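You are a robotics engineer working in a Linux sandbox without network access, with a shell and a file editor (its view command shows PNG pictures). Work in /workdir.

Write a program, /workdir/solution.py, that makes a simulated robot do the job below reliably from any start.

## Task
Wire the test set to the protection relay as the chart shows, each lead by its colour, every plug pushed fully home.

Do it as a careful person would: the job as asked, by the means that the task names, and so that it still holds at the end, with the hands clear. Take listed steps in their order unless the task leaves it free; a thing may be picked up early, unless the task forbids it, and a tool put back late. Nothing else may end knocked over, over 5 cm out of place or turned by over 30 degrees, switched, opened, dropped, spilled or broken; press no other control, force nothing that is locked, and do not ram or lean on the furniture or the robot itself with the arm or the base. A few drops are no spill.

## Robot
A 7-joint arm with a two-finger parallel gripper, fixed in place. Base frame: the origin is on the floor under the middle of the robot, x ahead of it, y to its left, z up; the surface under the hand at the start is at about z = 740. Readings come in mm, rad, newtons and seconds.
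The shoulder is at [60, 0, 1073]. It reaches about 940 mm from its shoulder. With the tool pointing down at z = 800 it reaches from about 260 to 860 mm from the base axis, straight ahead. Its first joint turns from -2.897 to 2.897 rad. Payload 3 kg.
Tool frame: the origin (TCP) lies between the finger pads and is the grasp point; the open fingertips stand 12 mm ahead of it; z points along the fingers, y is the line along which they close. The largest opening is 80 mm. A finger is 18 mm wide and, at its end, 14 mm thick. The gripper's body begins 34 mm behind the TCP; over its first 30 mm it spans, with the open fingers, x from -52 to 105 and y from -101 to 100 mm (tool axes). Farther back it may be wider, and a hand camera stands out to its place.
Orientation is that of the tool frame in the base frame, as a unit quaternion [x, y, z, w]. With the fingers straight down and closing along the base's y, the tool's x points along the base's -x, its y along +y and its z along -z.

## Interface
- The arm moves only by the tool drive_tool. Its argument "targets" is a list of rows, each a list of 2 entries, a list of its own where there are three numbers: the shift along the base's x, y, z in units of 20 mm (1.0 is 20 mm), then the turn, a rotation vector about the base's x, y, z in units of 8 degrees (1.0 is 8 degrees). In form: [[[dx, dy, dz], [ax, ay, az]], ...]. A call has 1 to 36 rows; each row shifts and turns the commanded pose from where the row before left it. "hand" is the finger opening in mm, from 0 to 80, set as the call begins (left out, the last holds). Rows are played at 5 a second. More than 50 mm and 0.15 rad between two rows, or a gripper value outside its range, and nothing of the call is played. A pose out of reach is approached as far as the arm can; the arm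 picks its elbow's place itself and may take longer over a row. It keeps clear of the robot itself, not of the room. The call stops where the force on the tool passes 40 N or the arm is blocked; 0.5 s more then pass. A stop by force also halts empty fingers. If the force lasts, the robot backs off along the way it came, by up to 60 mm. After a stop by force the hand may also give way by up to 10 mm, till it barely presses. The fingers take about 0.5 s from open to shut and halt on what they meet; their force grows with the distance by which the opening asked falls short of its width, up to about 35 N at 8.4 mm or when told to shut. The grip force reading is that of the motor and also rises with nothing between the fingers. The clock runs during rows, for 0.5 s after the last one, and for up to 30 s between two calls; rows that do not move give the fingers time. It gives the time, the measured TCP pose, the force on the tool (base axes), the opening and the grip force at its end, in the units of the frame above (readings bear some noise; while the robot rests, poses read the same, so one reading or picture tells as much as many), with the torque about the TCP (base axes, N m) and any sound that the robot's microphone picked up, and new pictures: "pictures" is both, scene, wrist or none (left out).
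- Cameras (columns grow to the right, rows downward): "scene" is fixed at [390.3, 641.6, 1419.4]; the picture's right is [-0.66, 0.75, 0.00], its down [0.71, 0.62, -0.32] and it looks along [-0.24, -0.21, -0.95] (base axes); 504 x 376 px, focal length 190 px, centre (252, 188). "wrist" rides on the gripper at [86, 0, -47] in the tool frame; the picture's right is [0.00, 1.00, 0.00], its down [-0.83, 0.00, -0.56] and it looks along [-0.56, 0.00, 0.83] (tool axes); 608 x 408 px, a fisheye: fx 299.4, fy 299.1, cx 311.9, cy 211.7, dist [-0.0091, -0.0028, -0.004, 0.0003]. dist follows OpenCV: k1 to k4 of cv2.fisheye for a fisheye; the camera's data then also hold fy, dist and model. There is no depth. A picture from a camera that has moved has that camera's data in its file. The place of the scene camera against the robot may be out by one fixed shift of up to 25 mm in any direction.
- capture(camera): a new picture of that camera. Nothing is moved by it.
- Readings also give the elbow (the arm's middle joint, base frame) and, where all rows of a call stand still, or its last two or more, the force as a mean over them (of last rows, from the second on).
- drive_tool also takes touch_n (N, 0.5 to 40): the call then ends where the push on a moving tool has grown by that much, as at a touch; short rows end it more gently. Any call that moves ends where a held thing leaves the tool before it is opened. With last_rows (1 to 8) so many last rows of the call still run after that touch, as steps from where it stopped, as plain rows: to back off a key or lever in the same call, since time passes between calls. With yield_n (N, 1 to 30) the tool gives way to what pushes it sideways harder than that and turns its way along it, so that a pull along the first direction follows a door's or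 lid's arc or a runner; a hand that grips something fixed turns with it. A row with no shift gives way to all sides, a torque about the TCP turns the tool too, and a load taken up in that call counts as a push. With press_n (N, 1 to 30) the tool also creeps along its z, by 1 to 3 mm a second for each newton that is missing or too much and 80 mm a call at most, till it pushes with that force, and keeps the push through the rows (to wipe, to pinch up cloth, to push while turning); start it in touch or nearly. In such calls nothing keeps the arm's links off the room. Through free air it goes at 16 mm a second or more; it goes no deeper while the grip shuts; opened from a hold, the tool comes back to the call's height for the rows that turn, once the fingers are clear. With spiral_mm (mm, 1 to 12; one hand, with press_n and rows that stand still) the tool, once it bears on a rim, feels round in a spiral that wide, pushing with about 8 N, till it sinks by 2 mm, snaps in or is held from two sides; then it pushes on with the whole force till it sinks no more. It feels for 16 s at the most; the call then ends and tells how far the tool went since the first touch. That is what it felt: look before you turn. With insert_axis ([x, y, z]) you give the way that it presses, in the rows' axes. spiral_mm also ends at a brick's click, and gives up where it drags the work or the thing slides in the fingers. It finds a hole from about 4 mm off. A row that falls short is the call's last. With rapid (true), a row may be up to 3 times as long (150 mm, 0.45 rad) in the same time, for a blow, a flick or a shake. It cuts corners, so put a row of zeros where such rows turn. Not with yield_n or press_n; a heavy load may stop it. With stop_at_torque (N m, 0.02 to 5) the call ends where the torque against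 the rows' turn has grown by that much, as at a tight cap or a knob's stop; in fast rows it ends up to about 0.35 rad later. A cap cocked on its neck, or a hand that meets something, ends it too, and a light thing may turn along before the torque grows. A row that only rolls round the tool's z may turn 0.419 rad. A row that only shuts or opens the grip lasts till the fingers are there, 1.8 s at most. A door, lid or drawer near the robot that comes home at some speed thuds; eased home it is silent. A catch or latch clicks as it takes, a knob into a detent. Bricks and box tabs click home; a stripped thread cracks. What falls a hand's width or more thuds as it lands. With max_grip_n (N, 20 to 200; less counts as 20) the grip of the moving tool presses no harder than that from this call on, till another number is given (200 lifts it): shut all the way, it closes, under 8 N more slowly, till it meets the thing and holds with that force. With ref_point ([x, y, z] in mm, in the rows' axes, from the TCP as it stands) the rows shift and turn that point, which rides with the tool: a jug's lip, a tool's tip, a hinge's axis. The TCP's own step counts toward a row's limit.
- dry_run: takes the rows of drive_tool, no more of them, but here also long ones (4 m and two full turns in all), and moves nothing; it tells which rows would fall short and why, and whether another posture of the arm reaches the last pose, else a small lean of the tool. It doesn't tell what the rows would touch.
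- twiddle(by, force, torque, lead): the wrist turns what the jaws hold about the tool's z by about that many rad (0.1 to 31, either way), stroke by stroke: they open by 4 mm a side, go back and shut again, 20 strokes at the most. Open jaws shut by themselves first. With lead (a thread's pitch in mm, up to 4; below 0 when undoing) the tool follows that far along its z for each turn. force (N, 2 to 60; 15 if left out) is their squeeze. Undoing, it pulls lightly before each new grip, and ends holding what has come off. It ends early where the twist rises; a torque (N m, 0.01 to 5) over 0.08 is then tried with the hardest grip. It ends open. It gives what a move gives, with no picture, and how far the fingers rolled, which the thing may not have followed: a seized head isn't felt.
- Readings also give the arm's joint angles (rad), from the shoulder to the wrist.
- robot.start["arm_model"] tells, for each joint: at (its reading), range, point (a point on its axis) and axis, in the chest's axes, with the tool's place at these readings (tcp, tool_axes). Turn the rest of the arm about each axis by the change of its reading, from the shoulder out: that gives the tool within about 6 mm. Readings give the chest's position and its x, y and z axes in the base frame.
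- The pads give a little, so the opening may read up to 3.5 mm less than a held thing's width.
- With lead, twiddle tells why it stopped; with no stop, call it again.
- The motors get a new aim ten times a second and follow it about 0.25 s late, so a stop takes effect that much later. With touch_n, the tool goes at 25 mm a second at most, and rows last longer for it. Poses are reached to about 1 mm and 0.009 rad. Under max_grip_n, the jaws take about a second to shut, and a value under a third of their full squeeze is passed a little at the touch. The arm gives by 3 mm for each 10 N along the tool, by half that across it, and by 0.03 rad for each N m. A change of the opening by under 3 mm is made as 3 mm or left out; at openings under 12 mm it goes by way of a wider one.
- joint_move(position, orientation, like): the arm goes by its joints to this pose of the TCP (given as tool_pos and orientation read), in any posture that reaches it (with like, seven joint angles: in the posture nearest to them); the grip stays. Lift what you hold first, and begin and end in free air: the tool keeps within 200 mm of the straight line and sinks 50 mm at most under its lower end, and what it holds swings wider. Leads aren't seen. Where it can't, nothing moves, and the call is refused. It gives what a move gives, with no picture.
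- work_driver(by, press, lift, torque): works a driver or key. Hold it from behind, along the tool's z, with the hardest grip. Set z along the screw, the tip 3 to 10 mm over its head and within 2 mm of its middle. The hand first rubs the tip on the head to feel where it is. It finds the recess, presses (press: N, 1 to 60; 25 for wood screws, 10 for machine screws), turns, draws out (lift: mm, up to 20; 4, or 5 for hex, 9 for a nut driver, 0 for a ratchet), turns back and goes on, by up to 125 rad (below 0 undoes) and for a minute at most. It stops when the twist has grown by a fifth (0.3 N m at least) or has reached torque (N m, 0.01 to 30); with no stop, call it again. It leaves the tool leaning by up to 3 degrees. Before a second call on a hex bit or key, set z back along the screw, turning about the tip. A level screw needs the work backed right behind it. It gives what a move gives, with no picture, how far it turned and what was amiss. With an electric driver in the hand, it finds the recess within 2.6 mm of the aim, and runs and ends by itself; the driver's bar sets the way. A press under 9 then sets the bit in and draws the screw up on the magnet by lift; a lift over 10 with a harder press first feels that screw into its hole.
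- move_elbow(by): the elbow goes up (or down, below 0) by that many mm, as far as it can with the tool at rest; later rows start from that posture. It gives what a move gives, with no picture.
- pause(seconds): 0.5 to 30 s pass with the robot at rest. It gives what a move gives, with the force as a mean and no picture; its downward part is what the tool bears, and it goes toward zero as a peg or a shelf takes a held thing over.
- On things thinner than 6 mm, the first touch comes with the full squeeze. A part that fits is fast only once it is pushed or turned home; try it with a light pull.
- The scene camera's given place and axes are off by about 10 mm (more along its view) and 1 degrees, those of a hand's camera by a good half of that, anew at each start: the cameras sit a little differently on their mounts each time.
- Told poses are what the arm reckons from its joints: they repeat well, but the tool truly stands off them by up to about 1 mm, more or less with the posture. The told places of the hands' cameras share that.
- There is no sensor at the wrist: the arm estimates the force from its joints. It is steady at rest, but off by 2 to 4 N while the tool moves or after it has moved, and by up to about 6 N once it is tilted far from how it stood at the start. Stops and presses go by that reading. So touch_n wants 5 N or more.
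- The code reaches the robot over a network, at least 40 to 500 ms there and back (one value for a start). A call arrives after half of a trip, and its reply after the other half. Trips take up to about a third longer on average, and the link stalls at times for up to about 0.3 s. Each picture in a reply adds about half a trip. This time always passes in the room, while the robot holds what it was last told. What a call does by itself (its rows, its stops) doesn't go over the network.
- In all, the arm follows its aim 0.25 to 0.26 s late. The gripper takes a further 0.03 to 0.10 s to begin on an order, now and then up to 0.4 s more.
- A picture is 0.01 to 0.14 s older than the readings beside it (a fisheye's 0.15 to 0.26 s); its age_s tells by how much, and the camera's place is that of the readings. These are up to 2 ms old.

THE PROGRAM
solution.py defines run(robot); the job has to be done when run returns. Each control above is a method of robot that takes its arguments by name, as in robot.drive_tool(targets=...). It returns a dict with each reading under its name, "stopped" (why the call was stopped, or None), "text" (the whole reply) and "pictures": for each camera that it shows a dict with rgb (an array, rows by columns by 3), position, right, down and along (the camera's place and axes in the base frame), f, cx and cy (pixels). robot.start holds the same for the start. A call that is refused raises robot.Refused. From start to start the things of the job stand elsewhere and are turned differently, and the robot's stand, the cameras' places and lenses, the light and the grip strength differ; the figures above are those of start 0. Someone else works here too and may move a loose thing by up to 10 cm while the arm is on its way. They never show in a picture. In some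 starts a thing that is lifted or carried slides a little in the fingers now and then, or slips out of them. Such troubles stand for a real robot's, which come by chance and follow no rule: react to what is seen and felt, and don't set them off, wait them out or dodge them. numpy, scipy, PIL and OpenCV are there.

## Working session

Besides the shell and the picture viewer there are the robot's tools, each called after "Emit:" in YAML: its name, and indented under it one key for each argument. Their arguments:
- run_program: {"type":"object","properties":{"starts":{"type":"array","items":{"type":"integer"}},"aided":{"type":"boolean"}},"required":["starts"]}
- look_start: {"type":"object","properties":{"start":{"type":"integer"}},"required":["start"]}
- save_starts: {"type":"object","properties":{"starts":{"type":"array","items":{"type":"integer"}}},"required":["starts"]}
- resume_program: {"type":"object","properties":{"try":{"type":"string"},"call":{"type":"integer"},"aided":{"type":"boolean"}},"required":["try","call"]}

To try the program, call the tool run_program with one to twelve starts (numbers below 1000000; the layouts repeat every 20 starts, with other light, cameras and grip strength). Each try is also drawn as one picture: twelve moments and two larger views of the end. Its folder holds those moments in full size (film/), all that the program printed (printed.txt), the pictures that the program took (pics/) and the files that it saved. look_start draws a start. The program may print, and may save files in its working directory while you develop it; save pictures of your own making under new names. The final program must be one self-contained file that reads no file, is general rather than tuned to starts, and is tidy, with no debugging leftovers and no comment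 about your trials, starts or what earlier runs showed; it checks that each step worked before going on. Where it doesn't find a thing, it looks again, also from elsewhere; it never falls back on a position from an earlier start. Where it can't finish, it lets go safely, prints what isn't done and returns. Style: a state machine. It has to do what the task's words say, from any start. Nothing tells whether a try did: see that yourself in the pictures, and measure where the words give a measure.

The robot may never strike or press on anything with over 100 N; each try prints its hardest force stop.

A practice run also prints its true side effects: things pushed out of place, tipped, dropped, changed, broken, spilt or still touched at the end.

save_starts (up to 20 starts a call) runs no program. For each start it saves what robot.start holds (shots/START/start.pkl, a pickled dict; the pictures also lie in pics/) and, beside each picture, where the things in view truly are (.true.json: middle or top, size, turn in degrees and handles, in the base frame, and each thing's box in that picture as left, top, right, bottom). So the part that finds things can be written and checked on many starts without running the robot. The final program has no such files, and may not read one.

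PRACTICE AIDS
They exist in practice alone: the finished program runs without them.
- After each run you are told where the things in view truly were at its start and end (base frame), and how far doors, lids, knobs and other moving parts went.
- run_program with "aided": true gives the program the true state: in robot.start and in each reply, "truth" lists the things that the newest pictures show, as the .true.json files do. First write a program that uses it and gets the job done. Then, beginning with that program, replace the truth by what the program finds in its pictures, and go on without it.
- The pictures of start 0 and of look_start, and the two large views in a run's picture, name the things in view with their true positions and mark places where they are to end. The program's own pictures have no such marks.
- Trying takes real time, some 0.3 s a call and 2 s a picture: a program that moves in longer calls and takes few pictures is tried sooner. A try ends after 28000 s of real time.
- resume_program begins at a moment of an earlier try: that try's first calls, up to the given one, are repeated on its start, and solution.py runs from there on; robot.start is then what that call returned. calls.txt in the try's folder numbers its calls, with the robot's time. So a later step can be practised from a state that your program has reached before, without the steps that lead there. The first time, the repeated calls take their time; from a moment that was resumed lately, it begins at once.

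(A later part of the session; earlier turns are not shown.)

```bash
cd /workdir; cat src/d_plugs.py src/e_chart.py
```

```text
# ---------------------------------------------------------------- finding plugs and cords

BARE, HIDDEN, UNCLEAR = range(len(COLOURS), len(COLOURS) + 3)   # pixel labels beside the leads' colours

# A plug along its axis, from its middle: round shroud, chamfered square body, conical tail.
PLUG_TIP, PLUG_SHOULDER, PLUG_REAR, PLUG_TAIL = 31.5, 11.5, -20.2, -31.5
PLUG_HALF = 6.0
CORD_RADIUS = 2.0


def prism(*sections):
    return np.array([[s, y, z] for s, outline in sections for y, z in outline])


def circle(radius):
    return radius * heading(np.arange(0.0, 360.0, 30.0))[:, :2]


def octagon(half, chamfer=2.0):
    return [p for a, b in product((-1, 1), (-1, 1))
            for p in ((a * half, b * (half - chamfer)), (a * (half - chamfer), b * half))]


PLUG_PARTS = (
    prism((PLUG_TIP, circle(3.8)), (PLUG_SHOULDER, circle(3.8))),
    prism((PLUG_SHOULDER, octagon(PLUG_HALF)), (PLUG_REAR + 1, octagon(PLUG_HALF)), (PLUG_REAR, octagon(PLUG_HALF - 1))),
    prism((PLUG_REAR, circle(4.4)), (PLUG_TAIL, circle(2.6))),
    prism((PLUG_TAIL, circle(CORD_RADIUS)), (PLUG_TAIL - 9, circle(CORD_RADIUS))),
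)


@dataclass
class Plug:
    colour: int
    centre: np.ndarray
    yaw: float
    pitch: float = 0.0
    match: float = 0.0
    twin: object = None     # the lead's other plug, whose colour is no evidence against this one

    @cached_property
    def axes(self):
        return frame(self.yaw, self.pitch)

    def at(self, along):
        return self.centre + np.multiply.outer(along, self.axes[:, 0])

    def parts(self):
        axes = self.axes
        return [self.centre + part @ axes.T for part in PLUG_PARTS]

    def distance(self, points, cord=0.0):
        """How far the points are from the plug and this length of its cord, taken as a bar as thick as its body."""
        along = np.clip((points - self.centre) @ self.axes[:, 0], PLUG_TAIL + 6 - cord, PLUG_TIP - 6)
        return np.linalg.norm(points - self.at(along), axis=-1) - PLUG_HALF


def outline_distance(view, parts, pixels):
    """Pixel distance outside (below 0: inside) the outline of convex parts, each given by its corners."""
    nearest = np.full(len(pixels), np.inf)
    for part in parts:
        corners = view.project(part)
        corners = corners[cv2.convexHull(corners.astype(np.float32), returnPoints=False)[:, 0]]
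        edges = np.roll(corners, -1, 0) - corners
        normals = edges[:, ::-1] * [1, -1] / (np.linalg.norm(edges, axis=1, keepdims=True) + 1e-9)
        nearest = np.minimum(nearest, (pixels @ normals.T - (corners * normals).sum(1)).max(1))
    return nearest


def paint(mask, view, corners, value=1):
    """Fill the outline of a convex thing; its edges are sampled because the lens bends them."""
    share = np.linspace(0, 1, 9)[:, None]
    for a, b, c in combinations(corners, 3):
        rim = np.concatenate([a + share * (b - a), b + share * (c - b), c + share * (a - c)])
        cv2.fillPoly(mask, [np.round(view.project(rim)).astype(np.int32)], value)


def finger_parts(gap):
    """The pads and the links behind them, in the tool's frame, with a margin."""
    parts = []
    for side in (-1, 1):
        inner = gap / 2 - 1.5
        parts.append(grid([-10, 10.5], [side * inner, side * (inner + 17)], [-13, 13.5]))
        parts.append(np.concatenate([grid([-12, 12], [side * (inner + 8), side * (inner + 18)], [-2]),
                                     grid([-14, 14], [side * (inner + 12), side * (inner + 42)], [-36])]))
    return parts


def label_pixels(view, cases, tool, gap):
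    """Give each pixel the colour of the lead that it shows, or BARE (bench), HIDDEN (hand, cases) or UNCLEAR."""
    height, width = view.rgb.shape[:2]
    hidden = (~view.within(grid(range(height), range(width))[:, ::-1])).reshape(height, width).astype(np.uint8)
    position, axes = tool
    for part in finger_parts(gap) + [grid([-20, 22], [-105, 105], [-33, -40])]:
        paint(hidden, view, position + part @ axes.T)
    for case in cases:
        paint(hidden, view, case.corners(1.0))
    paint(hidden, view, np.array([case.at(ahead, 0.0, 4.0 - SOCKET_HEIGHT)
                                  for case in cases for ahead in (8.0, CASE_DEPTH)]))
    seen = hidden == 0

    level = np.log(cv2.GaussianBlur(view.rgb, (0, 0), 0.5) + 6)
    shade = level - np.median(level[seen], 0) if seen.any() else level
    for tolerance in (0.55, 0.3):
        cast = shade - shade.mean(-1, keepdims=True)
        bench = (seen & (np.abs(cast).max(-1) < 0.06) & (np.abs(shade.mean(-1)) < tolerance)).astype(np.float32)
        weight = smooth(bench)[..., None]
        shade = level - smooth(level * bench[..., None]) / np.maximum(weight, 1e-12)

    red, green, blue = np.moveaxis(shade, -1, 0)
    light, cool = shade.mean(-1), blue - red
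    tests = {"yellow": (np.minimum(red, green) - blue > 0.42) & (light > -0.9),
             "red": red - green > 0.5,
             "green": (green - red > 0.42) & (green - blue > 0.08),
             "blue": (cool > 0.72) & (blue - green > 0.2)}
    off_fringe = cv2.dilate(np.any(list(tests.values()), 0).astype(np.uint8), np.ones((5, 5))) == 0
    tests = {"white": off_fringe & (light > 0.0) & (cool > 0.07) & (cool + 0.3 * light > 0.17),
             "black": off_fringe & (light < -0.22) & (np.clip(5 * cool, -0.1, 0.8) - light > 1.0), **tests}
    near_plain = cv2.dilate((tests["white"] | tests["black"]).astype(np.uint8), np.ones((7, 7))) > 0
    labels = np.full((height, width), BARE, np.uint8)
    labels[np.where(off_fringe, cool > 0.14, near_plain | ((cool > 0.14) & (light > 0.05)))] = UNCLEAR
    for colour, test in tests.items():
        labels[test] = COLOURS.index(colour)
    labels[~seen] = HIDDEN
    return labels


def smooth(image):
    """A blur that is mostly local but reaches far where there is nothing near."""
    small = cv2.resize(image, None, fx=0.25, fy=0.25, interpolation=cv2.INTER_AREA)
    small = cv2.GaussianBlur(small, (0, 0), 3) + 0.01 * cv2.GaussianBlur(small, (0, 0), 25)
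    return cv2.resize(small, image.shape[1::-1])


def labels_at(view, points):
    """The labels of the pixels that show these points."""
    pixels = np.round(view.project(points)).astype(int)
    inside = view.within(pixels)
    pixels = np.where(inside[..., None], pixels, 0)
    return np.where(inside, view.labels[pixels[..., 1], pixels[..., 0]], HIDDEN)


def steep_labels(views, points):
    """labels_at for each view, but for each point only from the three nearest views that see it steeply."""
    ways = np.stack([view.position - points for view in views])
    distances = np.linalg.norm(ways, axis=-1)
    votes = np.where(ways[..., 2] > 0.6 * distances, np.stack([labels_at(view, points) for view in views]), HIDDEN)
    ranks = np.where(votes == HIDDEN, np.inf, distances).argsort(0).argsort(0)
    return np.where(ranks < 3, votes, HIDDEN)


def evidence_round(view, plug, margin):
    """The pixels on and round a plug that show bench or its colour, and which of them show its colour."""
    parts = plug.parts()
    corners = view.project(np.concatenate(parts))
    scale = view.focal[0] / np.linalg.norm(plug.centre - view.position)
    stride = max(1, int(scale / 1.3))
    low = np.maximum(corners.min(0) - margin * scale, 0).astype(int)
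    high = np.minimum(corners.max(0) + margin * scale, view.labels.shape[::-1]).astype(int)
    pixels = grid(range(low[0], high[0], stride), range(low[1], high[1], stride))
    distance = outline_distance(view, parts, pixels) / scale
    labels = view.labels[tuple(pixels[:, ::-1].astype(int).T)]
    known = (distance < margin) & ((labels == plug.colour) | (labels == BARE))
    if plug.twin is not None and plug.twin.distance(plug.centre) < 70:
        known &= (distance < 0) | (outline_distance(view, plug.twin.parts(), pixels) > 2.0 * scale)
    share_seen = known[distance < 0].mean() if (distance < 0).any() else 0.0
    return pixels[known], (labels == plug.colour)[known].astype(float), scale, share_seen


def fit_plug(views, guess, moves, stiffness):
    """Fit a plug's outline to the views. moves: the allowed changes of (x, y, z, yaw, pitch), one a row.

    How far its colour bleeds over the outline is fitted too, or that would be taken for nearness.
    """
    def moved(x):
        change = x[:-1] @ moves
        return replace(guess, centre=guess.centre + change[:3], yaw=guess.yaw + change[3], pitch=guess.pitch + change[4])

    def misfit(x, evidence, blur):
        parts = moved(x).parts()
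        errors = [np.clip(0.5 - (outline_distance(view, parts, pixels) - x[-1]) / (blur * scale), 0, 1) - own
                  for view, (pixels, own, scale, _) in zip(views, evidence)]
        return np.concatenate(errors + [x * [*stiffness, 2.0]])

    x = np.zeros(len(moves) + 1)
    for margin, blur in ((6.0, 4.0), (3.0, 1.5)):
        evidence = [evidence_round(view, moved(x), margin) for view in views]
        step = least_squares(lambda dx: misfit(x + dx - 1, evidence, blur), np.ones(len(x)),
                             diff_step=0.05, xtol=0.01, ftol=1e-3, max_nfev=15)
        x = x + step.x - 1
    plug = moved(x)
    plug.match = outline_match(views, plug)
    return plug


def outline_match(views, plug):
    """The overlap (0 to 1) of a plug's outline with its colour, lessened where little of it is seen."""
    both = either = 0.0
    shares = []
    for view in views:
        pixels, own, scale, share_seen = evidence_round(view, plug, 3.0)
        inside = outline_distance(view, plug.parts(), pixels) < 0
        both += (inside * own).sum()
        either += np.maximum(inside, own).sum()
        shares.append(share_seen)
    return both / max(either, 1.0) * min(1.0, max(shares) / 0.6)


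def plug_pattern():
    """Places (along, across) on a plug seen from above, just to its left, just to its right and before its tip."""
    places = grid(np.arange(-42.0, 41.0, 2.0), np.arange(-11.0, 11.1, 2.0))
    along, across = places[:, 0], np.abs(places[:, 1])
    radius = np.select([along > PLUG_SHOULDER, along > PLUG_REAR, along > PLUG_TAIL], [3.8, PLUG_HALF, 3.3], CORD_RADIUS)
    beside = (across > radius + 2.5) & (across < radius + 7) & (along < PLUG_TIP)
    return (places[(across < radius) & (along < PLUG_TIP)], places[beside & (places[:, 1] > 0)],
            places[beside & (places[:, 1] < 0)], places[(along > PLUG_TIP + 3) & (across < 6)])


def plug_guesses(views, colour, region, cell=2.0):
    """Poses at which a plug of this colour may lie. region: a 2-d array of points at a lying plug's height.

    One free side is enough, as the lead's other plug may lie against the other.
    """
    votes = steep_labels(views, region)
    bare = (votes == BARE).any(0)
    own = (votes == colour).any(0) & ~bare
    density = cv2.GaussianBlur(own.astype(np.float32), (0, 0), 5 / cell)
    cores = (density > 0.4) & (density == cv2.dilate(density, np.ones((9, 9))))
    filled, own = np.pad(own + 0.5 * (~own & ~bare), 40), np.pad(own, 40)
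    yaws = np.arange(0.0, 360.0, 7.5)
    turns = np.stack([heading(yaws)[:, :2], heading(yaws + 90)[:, :2]], 1)
    on, *round_about = [np.round(places @ turns / cell).astype(int) + 40 for places in plug_pattern()]
    shifts = grid(range(-9, 10), range(-9, 10)).astype(int)
    row_way = bearing(region[1, 0] - region[0, 0])

    def mean_over(image, cells, offsets):
        return image[cells[:, None, None, 0] + offsets[..., 0], cells[:, None, None, 1] + offsets[..., 1]].mean(-1)

    guesses = []
    for core in np.argwhere(cores)[np.argsort(-density[cores])[:8]]:
        cells = np.clip(core + shifts, 0, np.array(region.shape[:2]) - 1)
        cells = cells[~bare[cells[:, 0], cells[:, 1]]]
        left, right, before = (mean_over(own, cells, offsets) for offsets in round_about)
        score = mean_over(filled, cells, on) - 0.7 * np.minimum(left, right) - 0.15 * np.maximum(left, right) - 0.15 * before
        points = region[cells[:, 0], cells[:, 1]]
        for _ in range(2):
            best, turn = np.unravel_index(score.argmax(), score.shape)
            if score[best, turn] > 0.55:
                guesses.append(Plug(colour, points[best], wrap(row_way + yaws[turn]), match=score[best, turn]))
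                score[guesses[-1].distance(points[:, None] - 4.0 * heading(row_way + yaws)) < 4] = 0
    return distinct(guesses)


def distinct(plugs):
    kept = []
    for plug in sorted(plugs, key=lambda p: -p.match):
        if all(other.distance(plug.at(-4.0)) > 2 for other in kept):
            kept.append(plug)
    return kept


def settle_plug(views, guess, twin, most=2):
    """The best fit of a lying plug near the guess, pointing either way, to the most nearest views."""
    guess = replace(guess, twin=twin, match=0.0)
    views = sorted((v for v in views if evidence_round(v, guess, 1.0)[3] > 0.3),
                   key=lambda v: np.linalg.norm(v.position - guess.centre))[:most]
    if not views:
        return guess
    turned = replace(guess, centre=guess.at(PLUG_SHOULDER + PLUG_REAR), yaw=wrap(guess.yaw + 180), pitch=-guess.pitch)
    free = [0, 1, 2, 3, 4] if len(views) > 1 else [0, 1, 3]
    stiffness = np.array([0.02, 0.02, 0.5, 0.02, 0.4])[free]
    return max((fit_plug(views, g, np.eye(5)[free], stiffness) for g in (guess, turned)), key=lambda p: p.match)


def find_plugs(views, colour, region, count):
    """Up to count plugs of this colour that lie in the region, on the bench or else on a heap of cords."""
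    found = []
    for lift in (0.0, 10.0, 20.0):
        guesses = [guess for guess in plug_guesses(views, colour, region + lift * UP)
                   if all(plug.distance(guess.at(-4.0)) > 3 for plug in found)][:4]
        for guess in guesses:
            others = [other for other in found + guesses if guess.distance(other.at(-4.0)) > 2 and count == 2]
            plug = settle_plug(views, guess, min(others, key=lambda other: guess.distance(other.centre), default=None))
            if plug.match > 0.62 and plug.centre[2] < region[0, 0, 2] + 30:
                found = distinct(found + [plug])
        if len(found) >= count:
            break
    return found[:count]


CORD_STEP = 5.0


def trace_cord(views, plug, bench, length):
    """Points CORD_STEP apart along the cord that leaves a plug, as far as it can be followed."""
    penalties = []
    for view in views:
        own = (view.labels == plug.colour).astype(np.uint8)
        off = cv2.distanceTransform(1 - own, cv2.DIST_L2, 3)
        depth = cv2.distanceTransform(own, cv2.DIST_L2, 3)
        penalty = np.minimum(0.3 + 0.4 * off, np.where(view.labels == BARE, 2.0, 0.8))
        penalties.append(np.where(own, 0.3 - 0.15 * np.minimum(depth, 2.0), penalty).astype(np.float32) - 0.8)
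    turns, climbs = grid([-27, -16, -7, 0, 7, 16, 27], [-2.5, 0, 2.5]).T
    paths, yaws, costs = plug.at(np.array([[PLUG_TAIL]])), np.array([plug.yaw + 180.0]), np.zeros(1)
    for _ in range(int(length / CORD_STEP)):
        yaw = yaws[:, None] + turns
        tips = paths[:, -1:] + CORD_STEP * heading(yaw) + np.outer(climbs, UP)
        tips[..., 2] = np.maximum(tips[..., 2], bench + CORD_RADIUS)
        cost = costs[:, None] + (turns / 27) ** 2 * 0.7 + 0.06 * np.abs(climbs) + 0.006 * (tips[..., 2] - bench)
        for view, penalty in zip(views, penalties):
            cost += view.sample(penalty, tips)
        if paths.shape[1] > 4:
            retraced = np.linalg.norm(tips[:, :, None] - paths[:, None, :-4], axis=-1).min(-1) < 3.5
            cost += 2.0 * retraced
        order = np.argsort(cost.ravel())
        states = np.column_stack([tips.reshape(-1, 3) / [1.5, 1.5, 2.5], yaw.ravel() / 10]).round()[order]
        keep = order[np.sort(np.unique(states, axis=0, return_index=True)[1])[:120]]
        paths = np.concatenate([paths[keep // len(turns)], tips.reshape(-1, 1, 3)[keep]], 1)
        yaws, costs = yaw.ravel()[keep], cost.ravel()[keep]
    seen = np.flatnonzero(np.any([labels_at(view, paths[0]) == plug.colour for view in views], 0))
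    seen = np.append(0, seen)
    breaks = np.flatnonzero(np.diff(seen) * CORD_STEP > 70)
    return paths[0, :seen[breaks[0] if len(breaks) else -1] + 1]


def covers(views, colour, cord):
    """{colour of a lead that lies over this cord: how far along the cord it first does}."""
    along = np.arange(0.0, CORD_STEP * (len(cord) - 1), 1.0)
    points = np.stack([np.interp(along, CORD_STEP * np.arange(len(cord)), axis) for axis in cord.T], 1)
    round_about = np.concatenate([radius * heading(np.arange(0.0, 360.0, 15.0)) for radius in (3.5, 6.0)])
    votes = np.stack([labels_at(view, points) for view in views])
    distances = np.stack([np.linalg.norm(points - view.position, axis=1) for view in views])
    nearest = np.where(votes == HIDDEN, np.inf, distances).argmin(0)
    labels = votes[nearest, np.arange(len(points))]
    # Black and white are not told next to a strong colour, so a gap in them proves nothing.
    covered = (labels != colour) & (labels < BARE if COLOURS[colour] in ("black", "white") else labels != HIDDEN)
    found = {}
    for i in np.flatnonzero(covered[1:] & covered[:-1]):
        others = labels_at(views[nearest[i]], points[i] + round_about)
        others = others[(others != colour) & (others < BARE)]
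        if len(others) >= 3:
            found.setdefault(int(np.bincount(others).argmax()), along[i])
    return found

# ---------------------------------------------------------------- reading the chart

def glyph(patch):
    """The dark figure nearest the middle of a light patch, centred and brought to one height; None if there is none."""
    paper = cv2.morphologyEx(patch, cv2.MORPH_CLOSE, np.ones((21, 21)))
    ink = 1 - patch / np.maximum(paper, 1)
    count, labels, stats, centres = cv2.connectedComponentsWithStats((ink > max(0.25, 0.5 * ink.max())).astype(np.uint8))
    tall = [i for i in range(1, count) if 0.3 < stats[i, 3] / len(patch) < 0.9]
    if not tall:
        return None
    left, top, width, height, _ = stats[min(tall, key=lambda i: np.linalg.norm(centres[i] - np.array(patch.shape[::-1]) / 2))]
    scale = 24 / height
    warp = np.array([[scale, 0, 14 - scale * (left + width / 2)], [0, scale, 14 - scale * (top + height / 2)]])
    figure = cv2.GaussianBlur(cv2.warpAffine(ink, warp, (28, 28)), (0, 0), 1.0).ravel()
    figure -= figure.mean()
    return figure / np.linalg.norm(figure)


def relay_numerals(view, relay):
    """The figures printed over the relay's six sockets."""
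    up, left = np.meshgrid(np.linspace(36, 13, 64), np.linspace(12, -12, 64), indexing="ij")
    return [glyph(view.sample(view.rgb, relay.at(0.0, left + (2.5 - i) * SOCKET_PITCH, up)).mean(-1))
            for i in range(6)]


def chart_numerals(view, yaw):
    """The figures in the chart's relay column, row by row, or None where the chart is not found."""
    across, up = np.meshgrid(np.linspace(1, -1, 1000), np.linspace(0.7, -0.7, 700))
    points = view.position + np.stack([np.ones_like(up), across, up], -1) @ frame(yaw, -20.0).T
    grey = view.sample(view.rgb, points).mean(-1)
    bars = [coloured_bars(view.sample(view.hues[c].astype(np.float32), points) > 0.5) for c in view.hues]
    rows = [COLOURS.index(c) for c in view.hues]
    sheet = np.array([(x, 40 * (row + y)) for row in rows for x, y in ((0, -0.4), (200, -0.4), (200, 0.4), (0, 0.4))])
    for found in product(*bars):
        corners = np.concatenate(found)
        mapping, _ = cv2.findHomography(sheet, corners)
        if mapping is None or np.abs(cv2.perspectiveTransform(sheet[None], mapping)[0] - corners).max() > 7:
            continue
        patches = []
        for row in range(6):
            x, y = np.meshgrid(np.linspace(215, 285, 130), 40 * (row + np.linspace(-0.6, 0.6, 64)))
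            uv = cv2.perspectiveTransform(np.stack([x, y], -1), mapping).astype(np.float32)
            patches.append(cv2.remap(grey, uv[..., 0], uv[..., 1], cv2.INTER_LINEAR))
        return [glyph(patch) for patch in patches]
    return None


def coloured_bars(mask):
    """The corners (clockwise from the top left) of the long level bars in a mask."""
    mask = cv2.morphologyEx(mask.astype(np.uint8), cv2.MORPH_CLOSE, np.ones((3, 41)))
    bars = []
    for contour in cv2.findContours(mask, cv2.RETR_EXTERNAL, cv2.CHAIN_APPROX_NONE)[0]:
        points = contour[:, 0].astype(float)
        if np.ptp(points[:, 0]) > 90 and np.ptp(points[:, 0]) > 2.5 * np.ptp(points[:, 1]):
            bars.append(points[np.argmax(points @ np.array([[-1, 1, 1, -1], [-1, -1, 1, 1]]), 0)])
    return sorted(bars, key=lambda bar: bar[0, 0] - bar[1, 0])[:4]


def match_numerals(chart, relay):
    """For each row of the chart the relay socket that bears the same figure; None if any is in doubt."""
    if chart is None or any(figure is None for figure in chart + relay):
        return None
    likeness = np.array(chart) @ np.array(relay).T
    sockets = likeness.argmax(1)
    return sockets.tolist() if len(set(sockets)) == 6 and likeness.max(1).min() > 0.6 else None
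```

```bash
cd /workdir; cat my/lib.py my/sub.py my/t26.py my/t23.py my/show.py my/build.sh; ls; ls my; ls runs* | head -50; nproc
```

```text
import sys,pickle,time,glob,json,os
for f in sorted(glob.glob('/workdir/src/[a-h]_*.py')):
    exec(compile(open(f).read(),f,'exec'))
def tile(ims,cols,out='/workdir/my/t.png',sc=1):
    ims=[np.clip(i,0,255).astype(np.uint8) for i in ims]
    ims=[cv2.cvtColor(i,cv2.COLOR_GRAY2RGB) if i.ndim==2 else i for i in ims]
    if sc!=1: ims=[cv2.resize(i,None,fx=sc,fy=sc,interpolation=cv2.INTER_CUBIC if sc>1 else cv2.INTER_AREA) for i in ims]
    H=max(i.shape[0] for i in ims);W=max(i.shape[1] for i in ims)
    o=np.zeros(((len(ims)+cols-1)//cols*H,cols*W,3),np.uint8)
    for k,i in enumerate(ims): o[k//cols*H:k//cols*H+i.shape[0],k%cols*W:k%cols*W+i.shape[1]]=i
    cv2.imwrite(out,o[:,:,::-1])
DATA=[f'/workdir/runs/006_start{s}' for s in (0,2)]+sorted(glob.glob('/workdir/runs/008_*'))
def data(d): return pickle.load(open(d+'/data.pkl','rb'))
CAM=np.array([86.3,0,-47.3])
PAL=np.array([[255,0,0],[255,230,0],[0,60,255],[0,0,0],[0,200,0],[255,255,255],[150,130,100],[120,0,120],[255,120,255]])
def tool_of(v):
    A=np.array([[0,1,0],[-.8268,0,-.5625],[-.5625,0,.8268]]).T
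    R=v.told_axes@A.T; return v.told_position-R@CAM,R
def calls(run): return sorted(int(os.path.basename(f)[:4]) for f in glob.glob(f'/workdir/runs/{run}/rec/*.pkl'))
def rec(run,c): return pickle.load(open(f'/workdir/runs/{run}/rec/{c:04d}.pkl','rb'))
def rview(run,c,ref=None):
    d=rec(run,c); e=rec(run,ref) if ref else d
    v=View(d['r']['pictures']['wrist'],e['mount']); cases=[Case(*x) for x in e['cases']]
    v.labels=label_pixels(v,cases,(np.array(d['r']['tool_pos']),Rotation.from_quat(d['r']['orientation']).as_matrix()),d['r']['finger_gap'])
    v.d=e; v.cases=cases; v.bench=e['bench']; v.call=c
    return v
def mid_of(cases):
    one,other=cases; return Case((one.centre+other.centre)/2, one.yaw+wrap(other.yaw-one.yaw)/2)
def reg(v,centre,ahead,left):
    a,l=np.meshgrid(np.arange(*ahead,2.0),np.arange(*left,2.0),indexing='ij')
    return Case(centre,mid_of(v.cases).yaw).at(a,l,v.bench+6-centre[2])
def episodes(run):
    "lists of calls: survey views followed by the close view"
    out=[];cur=[]
    for c in calls(run):
        s=rec(run,c)['state']
        if s=='survey': cur.append(c)
        elif s=='look_closely': out.append(cur+[c]); cur=[]
        else: cur=[]
    return out
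SOCK={(c,0):c for c in range(6)}; SOCK.update({(c,1):t for c,t in enumerate([0,2,4,1,5,3])})
def sub(p,*pairs):
    s=open(p).read()
    for a,b in pairs:
        assert s.count(a)==1,(p,a,s.count(a))
        s=s.replace(a,b)
    open(p,'w').write(s)
from ortho import *
ims=[]
for run in sorted(glob.glob('/workdir/runs/01[23]_*')):
    run=os.path.basename(run); ep=episodes(run)[0]; vs=[rview(run,c) for c in ep[:3]]; m=mid_of(vs[0].cases)
    class R: start={}
    j=Wiring(R); j.cases=vs[0].cases; j.bench=vs[0].bench; j.views=vs; j.sockets=SOCK
    fn=f'/workdir/my/cache_{run}.pkl'
    if not os.path.exists(fn):
        region=j.region(m.centre,(-355,150),(-430,430)); j.loose=[p for c in range(6) for p in find_plugs(vs,c,region,2)]
        first=np.full((6,6),np.inf)
        for plug in j.loose:
            for u,a in covers(vs,plug.colour,trace_cord(vs,plug,j.bench,220.)).items(): first[plug.colour,u]=min(first[plug.colour,u],a)
        pickle.dump(([(p.colour,p.centre,p.yaw) for p in j.loose],first<first.T),open(fn,'wb'))
    L,cov=pickle.load(open(fn,'rb')); j.loose=[Plug(*x,match=.9) for x in L]
    dr=[Drape([j.plug_at_home((c,w)) for w in (0,1)],m) for c in range(6)]
    order,mv=plan_order(j.loose,dr,[],np.full(len(j.loose),float(sys.argv[1])),cov,[])
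    tr=[sum(dr[c].hindrance(p.at(-8.)[None])[0] for c in order[:order.index(p.colour)]) for p in j.loose]
    print(run,[COLOURS[c] for c in order],'move',[COLOURS[p.colour] for p in mv],'left',[f'{COLOURS[p.colour]} {t:.1f}' for p,t in zip(j.loose,tr) if t>.3 and not any(p is q for q in mv)],'cov',[(COLOURS[a],COLOURS[b]) for a,b in np.argwhere(cov)])
from lib import *
for run in sys.argv[1:]:
    print('==',run)
    for ep in episodes(run)[:22]:
        ds=[rec(run,c) for c in ep[:3]]; d=ds[0]; cases=[Case(*x) for x in d['cases']]
        vs=[View(x['r']['pictures']['wrist'],d['mount']) for x in ds]
        s=''
        for w,case in enumerate(cases):
            free=[SOCK[c,w] for c in range(6) if (c,w) not in d['seated']]
            off=[np.linalg.norm(px-v.project(case.socket(i)))*np.linalg.norm(case.socket(i)-v.position)/v.focal[0] for v in vs for i,px in find_rings(v,case,w==0,420).items() if i in free]
            s+=f" | free {len(free)} found {len(off)} med {np.median(off) if off else -1:.1f} max {max(off) if off else -1:.1f}"
        print(ep[0],s)
# usage: show.py run cols scale call...   (pictures by call number from rec/)
import sys,pickle,cv2,numpy as np
run=sys.argv[1]; cols=int(sys.argv[2]); sc=float(sys.argv[3]); ims=[]
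import glob,os
have=sorted(int(os.path.basename(f)[:4]) for f in glob.glob(f'/workdir/runs/{run}/rec/*.pkl'))
for c in sys.argv[4:]:
    c=min(have,key=lambda h:abs(h-int(c)))
    d=pickle.load(open(f'/workdir/runs/{run}/rec/{c:04d}.pkl','rb'))
    im=np.ascontiguousarray(d['r']['pictures']['wrist']['rgb'][::-1,::-1,::-1]).astype(np.uint8)
    im=cv2.resize(im,None,fx=sc,fy=sc,interpolation=cv2.INTER_CUBIC if sc>1 else cv2.INTER_AREA)
    cv2.putText(im,f"{c} {d['state']}",(3,14),0,0.5,(0,255,255),1); ims.append(im)
H,W=ims[0].shape[:2]; o=np.zeros(((len(ims)+cols-1)//cols*H,cols*W,3),np.uint8)
for k,i in enumerate(ims): o[k//cols*H:k//cols*H+H,k%cols*W:k%cols*W+W]=i
cv2.imwrite('/workdir/my/t.png',o)
cd /workdir/src; cat [a-h]_*.py z_dev.py > ../solution.py; python3 -m py_compile ../solution.py
__pycache__
my
pics
runs
shots
solution.py
src
start0
__pycache__
base.py
build.sh
cache_012_start0.pkl
cache_012_start1.pkl
cache_012_start2.pkl
cache_012_start4.pkl
cache_013_start10.pkl
cache_013_start11.pkl
cache_013_start12.pkl
cache_013_start13.pkl
cache_013_start14.pkl
cache_013_start15.pkl
cache_013_start3.pkl
cache_013_start5.pkl
cache_013_start6.pkl
cache_013_start7.pkl
cache_013_start8.pkl
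cache_013_start9.pkl
cal1.pkl
cam.py
lib.py
m_scene_0.png
m_scene_12.png
m_scene_18.png
m_scene_6.png
m_wrist_0.png
m_wrist_12.png
m_wrist_18.png
m_wrist_6.png
mont.py
o1.txt
o2.txt
ortho.py
show.py
sol_009.py
src_v2
src_v3
sub.py
t.png
t1.py
t10.py
t11.py
t12.py
t13.py
t14.py
t15.py
t16.py
t17.py
t2.py
t20.py
t21.py
t22.py
t23.py
t24.py
t25.py
t26.py
t3.py
t4.py
t5.py
t6.py
t7.py
t8.py
t9.py
tile.py
002_start1
003_start1
004_start1
005_start1
006_start0
006_start2
006_start4
006_start6
007_start4
008_start12
008_start13
008_start17
008_start18
008_start4
008_start6
008_start7
008_start9
009_start0
009_start1
009_start2
009_start4
010_start2
011_start2
012_start0
012_start1
012_start2
012_start4
013_start10
013_start11
013_start12
013_start13
013_start14
013_start15
013_start3
013_start5
013_start6
013_start7
013_start8
013_start9
2
```

```bash
cd /workdir; cat my/ortho.py my/t21.py; ls runs/013_start13 | head -20; sed -n 1,80p runs/013_start13/notes.txt
```

```text
from lib import *
def ortho(views,m,bench,ahead=(-400,200),left=(-480,480),step=1.0,z=3):
    a,l=np.meshgrid(np.arange(ahead[1],ahead[0],-step),np.arange(left[1],left[0],-step),indexing='ij')
    P=m.at(a,l,bench+z-m.centre[2]); best=np.full(a.shape,np.inf); out=np.zeros(a.shape+(3,),np.float32)
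    for v in views:
        d=np.linalg.norm(P-v.position,axis=-1); uv=v.project(P); ok=v.within(uv)
        d=np.where(ok,d+1000*(labels_at(v,P)==HIDDEN),np.inf); s=v.sample(v.rgb,P); k=d<best; out[k]=s[k]; best[k]=d[k]
    return out
from ortho import *
ims=[]
for run in sys.argv[1:]:
    seen=set()
    for ep in episodes(run):
        d=rec(run,ep[0]); n=len(d['seated'])
        if n in (2,4,6) and n not in seen:
            seen.add(n); vs=[rview(run,c) for c in ep[:3]]; m=mid_of(vs[0].cases)
            im=np.ascontiguousarray(ortho(vs,m,vs[0].bench,ahead=(-360,60),left=(-400,400),step=1.3).astype(np.uint8))
            for a in (-100,-200): cv2.line(im,(0,int((60-a)/1.3)),(12,int((60-a)/1.3)),(255,0,255),1)
            cv2.putText(im,f'{run} {n}',(3,14),0,0.5,(255,255,0),1); ims.append(im)
        if n>=6: break
tile(ims,3)
calls.txt
film
film.png
notes.txt
pics
printed.txt
rec
solution.py
[0 0s] search
[1 3s] calibrate
[6 16s] [ 1.24 -6.21 -8.74  0.09  0.18  0.43] 0.22613513881597191
[6 16s] read_chart
[7 19s] !! chart: red to 1, yellow to 3, blue to 5, black to 2, green to 6, white to 4
[7 19s] touch_bench
[11 29s] bench seen 740.9 felt 740.6 [-0.4, -0.2, 0.4]
[12 31s] survey
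[15 38s] red [-104.0, -17.0, -38.0] -12 match 0.93 cost 0.2 False
[15 38s] red [-101.0, -55.0, -38.0] -12 match 0.92 cost 0.2 False
[15 38s] yellow [-98.0, 267.0, -39.0] 21 match 0.88 cost 0.3 False
[15 38s] yellow [-95.0, 227.0, -39.0] 25 match 0.87 cost 0.4 False
[15 38s] blue [-109.0, -112.0, -38.0] 14 match 0.93 cost 0.3 False
[15 38s] blue [-98.0, -155.0, -39.0] 14 match 0.93 cost 0.3 False
[15 38s] black [-93.0, 111.0, -39.0] -1 match 0.81 cost 0.1 True
[15 38s] black [-80.0, 155.0, -39.0] -9 match 0.79 cost 0.2 True
[15 38s] green [-91.0, -236.0, -39.0] 5 match 0.90 cost 0.2 False
[15 38s] green [-87.0, -281.0, -40.0] 5 match 0.87 cost 0.2 False
[15 38s] white [-76.0, 69.0, -38.0] 0 match 0.85 cost 0.1 True
[15 38s] white [-77.0, 24.0, -38.0] 0 match 0.85 cost 0.1 True
[15 38s] look_closely
[16 45s] red (0, 0) [-103.8  -17.6  -38.7] yaw -12 pitch -0 match 0.91 along -10.0 skew 0 tilt 12.0 gap 20 cost 0.2 pull 0
[16 45s] grasp
[19 51s] short 0.5 gap 20.1 [0.5, 0.1, 1.7]
[20 52s] shut 11.5
[20 52s] carry
[22 58s] gap 11.5 [0.1, 0.1, 0.4]
[22 58s] insert
[24 66s] touch [-16.5  -0.6  -0.3] end [ 0.6 -0.4 -0. ] snap True gap 11.5 [-2.0, -3.4, 0.1]
[24 66s] let_go
[26 68s] survey
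[29 75s] red [-100.0, -55.0, -39.0] -35 match 0.93 cost 0.5 True
[29 75s] yellow [-98.0, 268.0, -40.0] 21 match 0.88 cost 0.3 False
[29 75s] yellow [-95.0, 228.0, -40.0] 25 match 0.87 cost 13.2 False
[29 75s] blue [-109.0, -112.0, -39.0] 14 match 0.93 cost 0.3 False
[29 75s] blue [-98.0, -155.0, -39.0] 14 match 0.92 cost 0.3 False
[29 75s] black [-81.0, 156.0, -40.0] -9 match 0.81 cost 0.2 True
[29 75s] black [-93.0, 111.0, -40.0] -1 match 0.80 cost 0.1 True
[29 75s] green [-92.0, -236.0, -39.0] 5 match 0.91 cost 0.2 False
[29 75s] green [-88.0, -281.0, -40.0] 5 match 0.87 cost 0.2 False
[29 75s] white [-76.0, 25.0, -38.0] -8 match 0.87 cost 0.2 False
[29 75s] white [-76.0, 69.0, -38.0] 0 match 0.85 cost 0.1 False
[29 75s] look_closely
[30 83s] red (0, 1) [-99.3 -55.8 -39.3] yaw -35 pitch 0 match 0.91 along -10.0 skew 0 tilt 12.0 gap 20 cost 0.5 pull 0
[30 83s] grasp
[33 90s] short 0.3 gap 20.1 [-0.3, 1.9, 0.5]
[34 91s] shut 11.5
[34 91s] carry
[36 95s] gap 11.5 [-1.0, -1.9, -0.2]
[36 95s] insert
[38 103s] touch [-17.4  -0.5  -0.3] end [ 1.5 -0.1 -0. ] snap True gap 11.5 [-0.8, -0.9, -1.4]
[38 103s] let_go
[40 105s] survey
[43 113s] yellow [-98.0, 267.0, -39.0] 21 match 0.88 cost 0.3 False
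[43 113s] yellow [-95.0, 227.0, -38.0] 25 match 0.86 cost 7.0 False
[43 113s] blue [-98.0, -155.0, -39.0] 14 match 0.93 cost 0.3 False
[43 113s] blue [-109.0, -112.0, -39.0] 14 match 0.92 cost 0.3 False
[43 113s] black [-93.0, 111.0, -38.0] -1 match 0.80 cost 0.1 True
[43 113s] black [-81.0, 155.0, -38.0] -9 match 0.80 cost 0.2 True
[43 113s] green [-91.0, -236.0, -40.0] 5 match 0.91 cost 0.2 False
[43 113s] green [-87.0, -281.0, -40.0] 5 match 0.87 cost 0.2 False
[43 113s] white [-73.0, 25.0, -36.0] -8 match 0.88 cost 0.2 False
[43 113s] white [-76.0, 69.0, -37.0] 0 match 0.87 cost 0.1 False
[43 113s] look_closely
[44 121s] blue None [ -98.  -155.1  -38.8] yaw 14 pitch -0 match 0.93 along -10.0 skew 0 tilt 12.0 gap 20 cost 0.3 pull 0
[44 121s] grasp
[47 128s] short 1.2 gap 20.1 [-0.2, 1.9, -1.1]
[48 129s] shut 11.5
[48 129s] put_down
[48 129s] to [-145. -156.  -39.] 0
[49 131s] left [-1.  1. 26.] 11.5 [-1.2, -0.6, -0.2]
[50 133s] let_go
[52 135s] survey
[55 142s] yellow [-98.0, 267.0, -39.0] 21 match 0.88 cost 0.3 False
[55 142s] yellow [-95.0, 226.0, -38.0] 25 match 0.86 cost 6.9 False
[55 142s] blue [-134.0, -155.0, -38.0] 6 match 0.93 cost 0.2 False
[55 142s] blue [-122.0, -115.0, -38.0] 8 match 0.92 cost 0.7 False
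[55 142s] black [-93.0, 111.0, -39.0] -1 match 0.81 cost 0.1 True
[55 142s] black [-80.0, 155.0, -38.0] -9 match 0.78 cost 0.2 True
[55 142s] green [-92.0, -235.0, -39.0] 4 match 0.90 cost 0.2 False
```

View /workdir/start0/pics/000_scene.png

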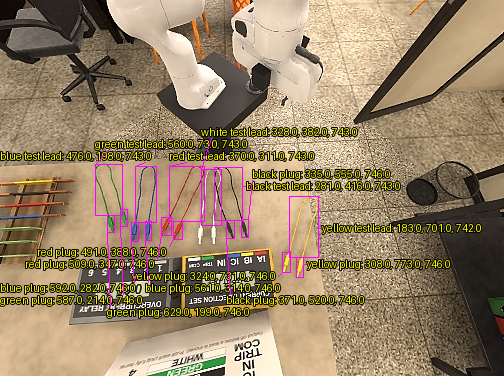

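```bash
cd /workdir/my; rm -f t.png; python3 t21.py 013_start13 013_start10 013_start8
```

```text
(no output)
```

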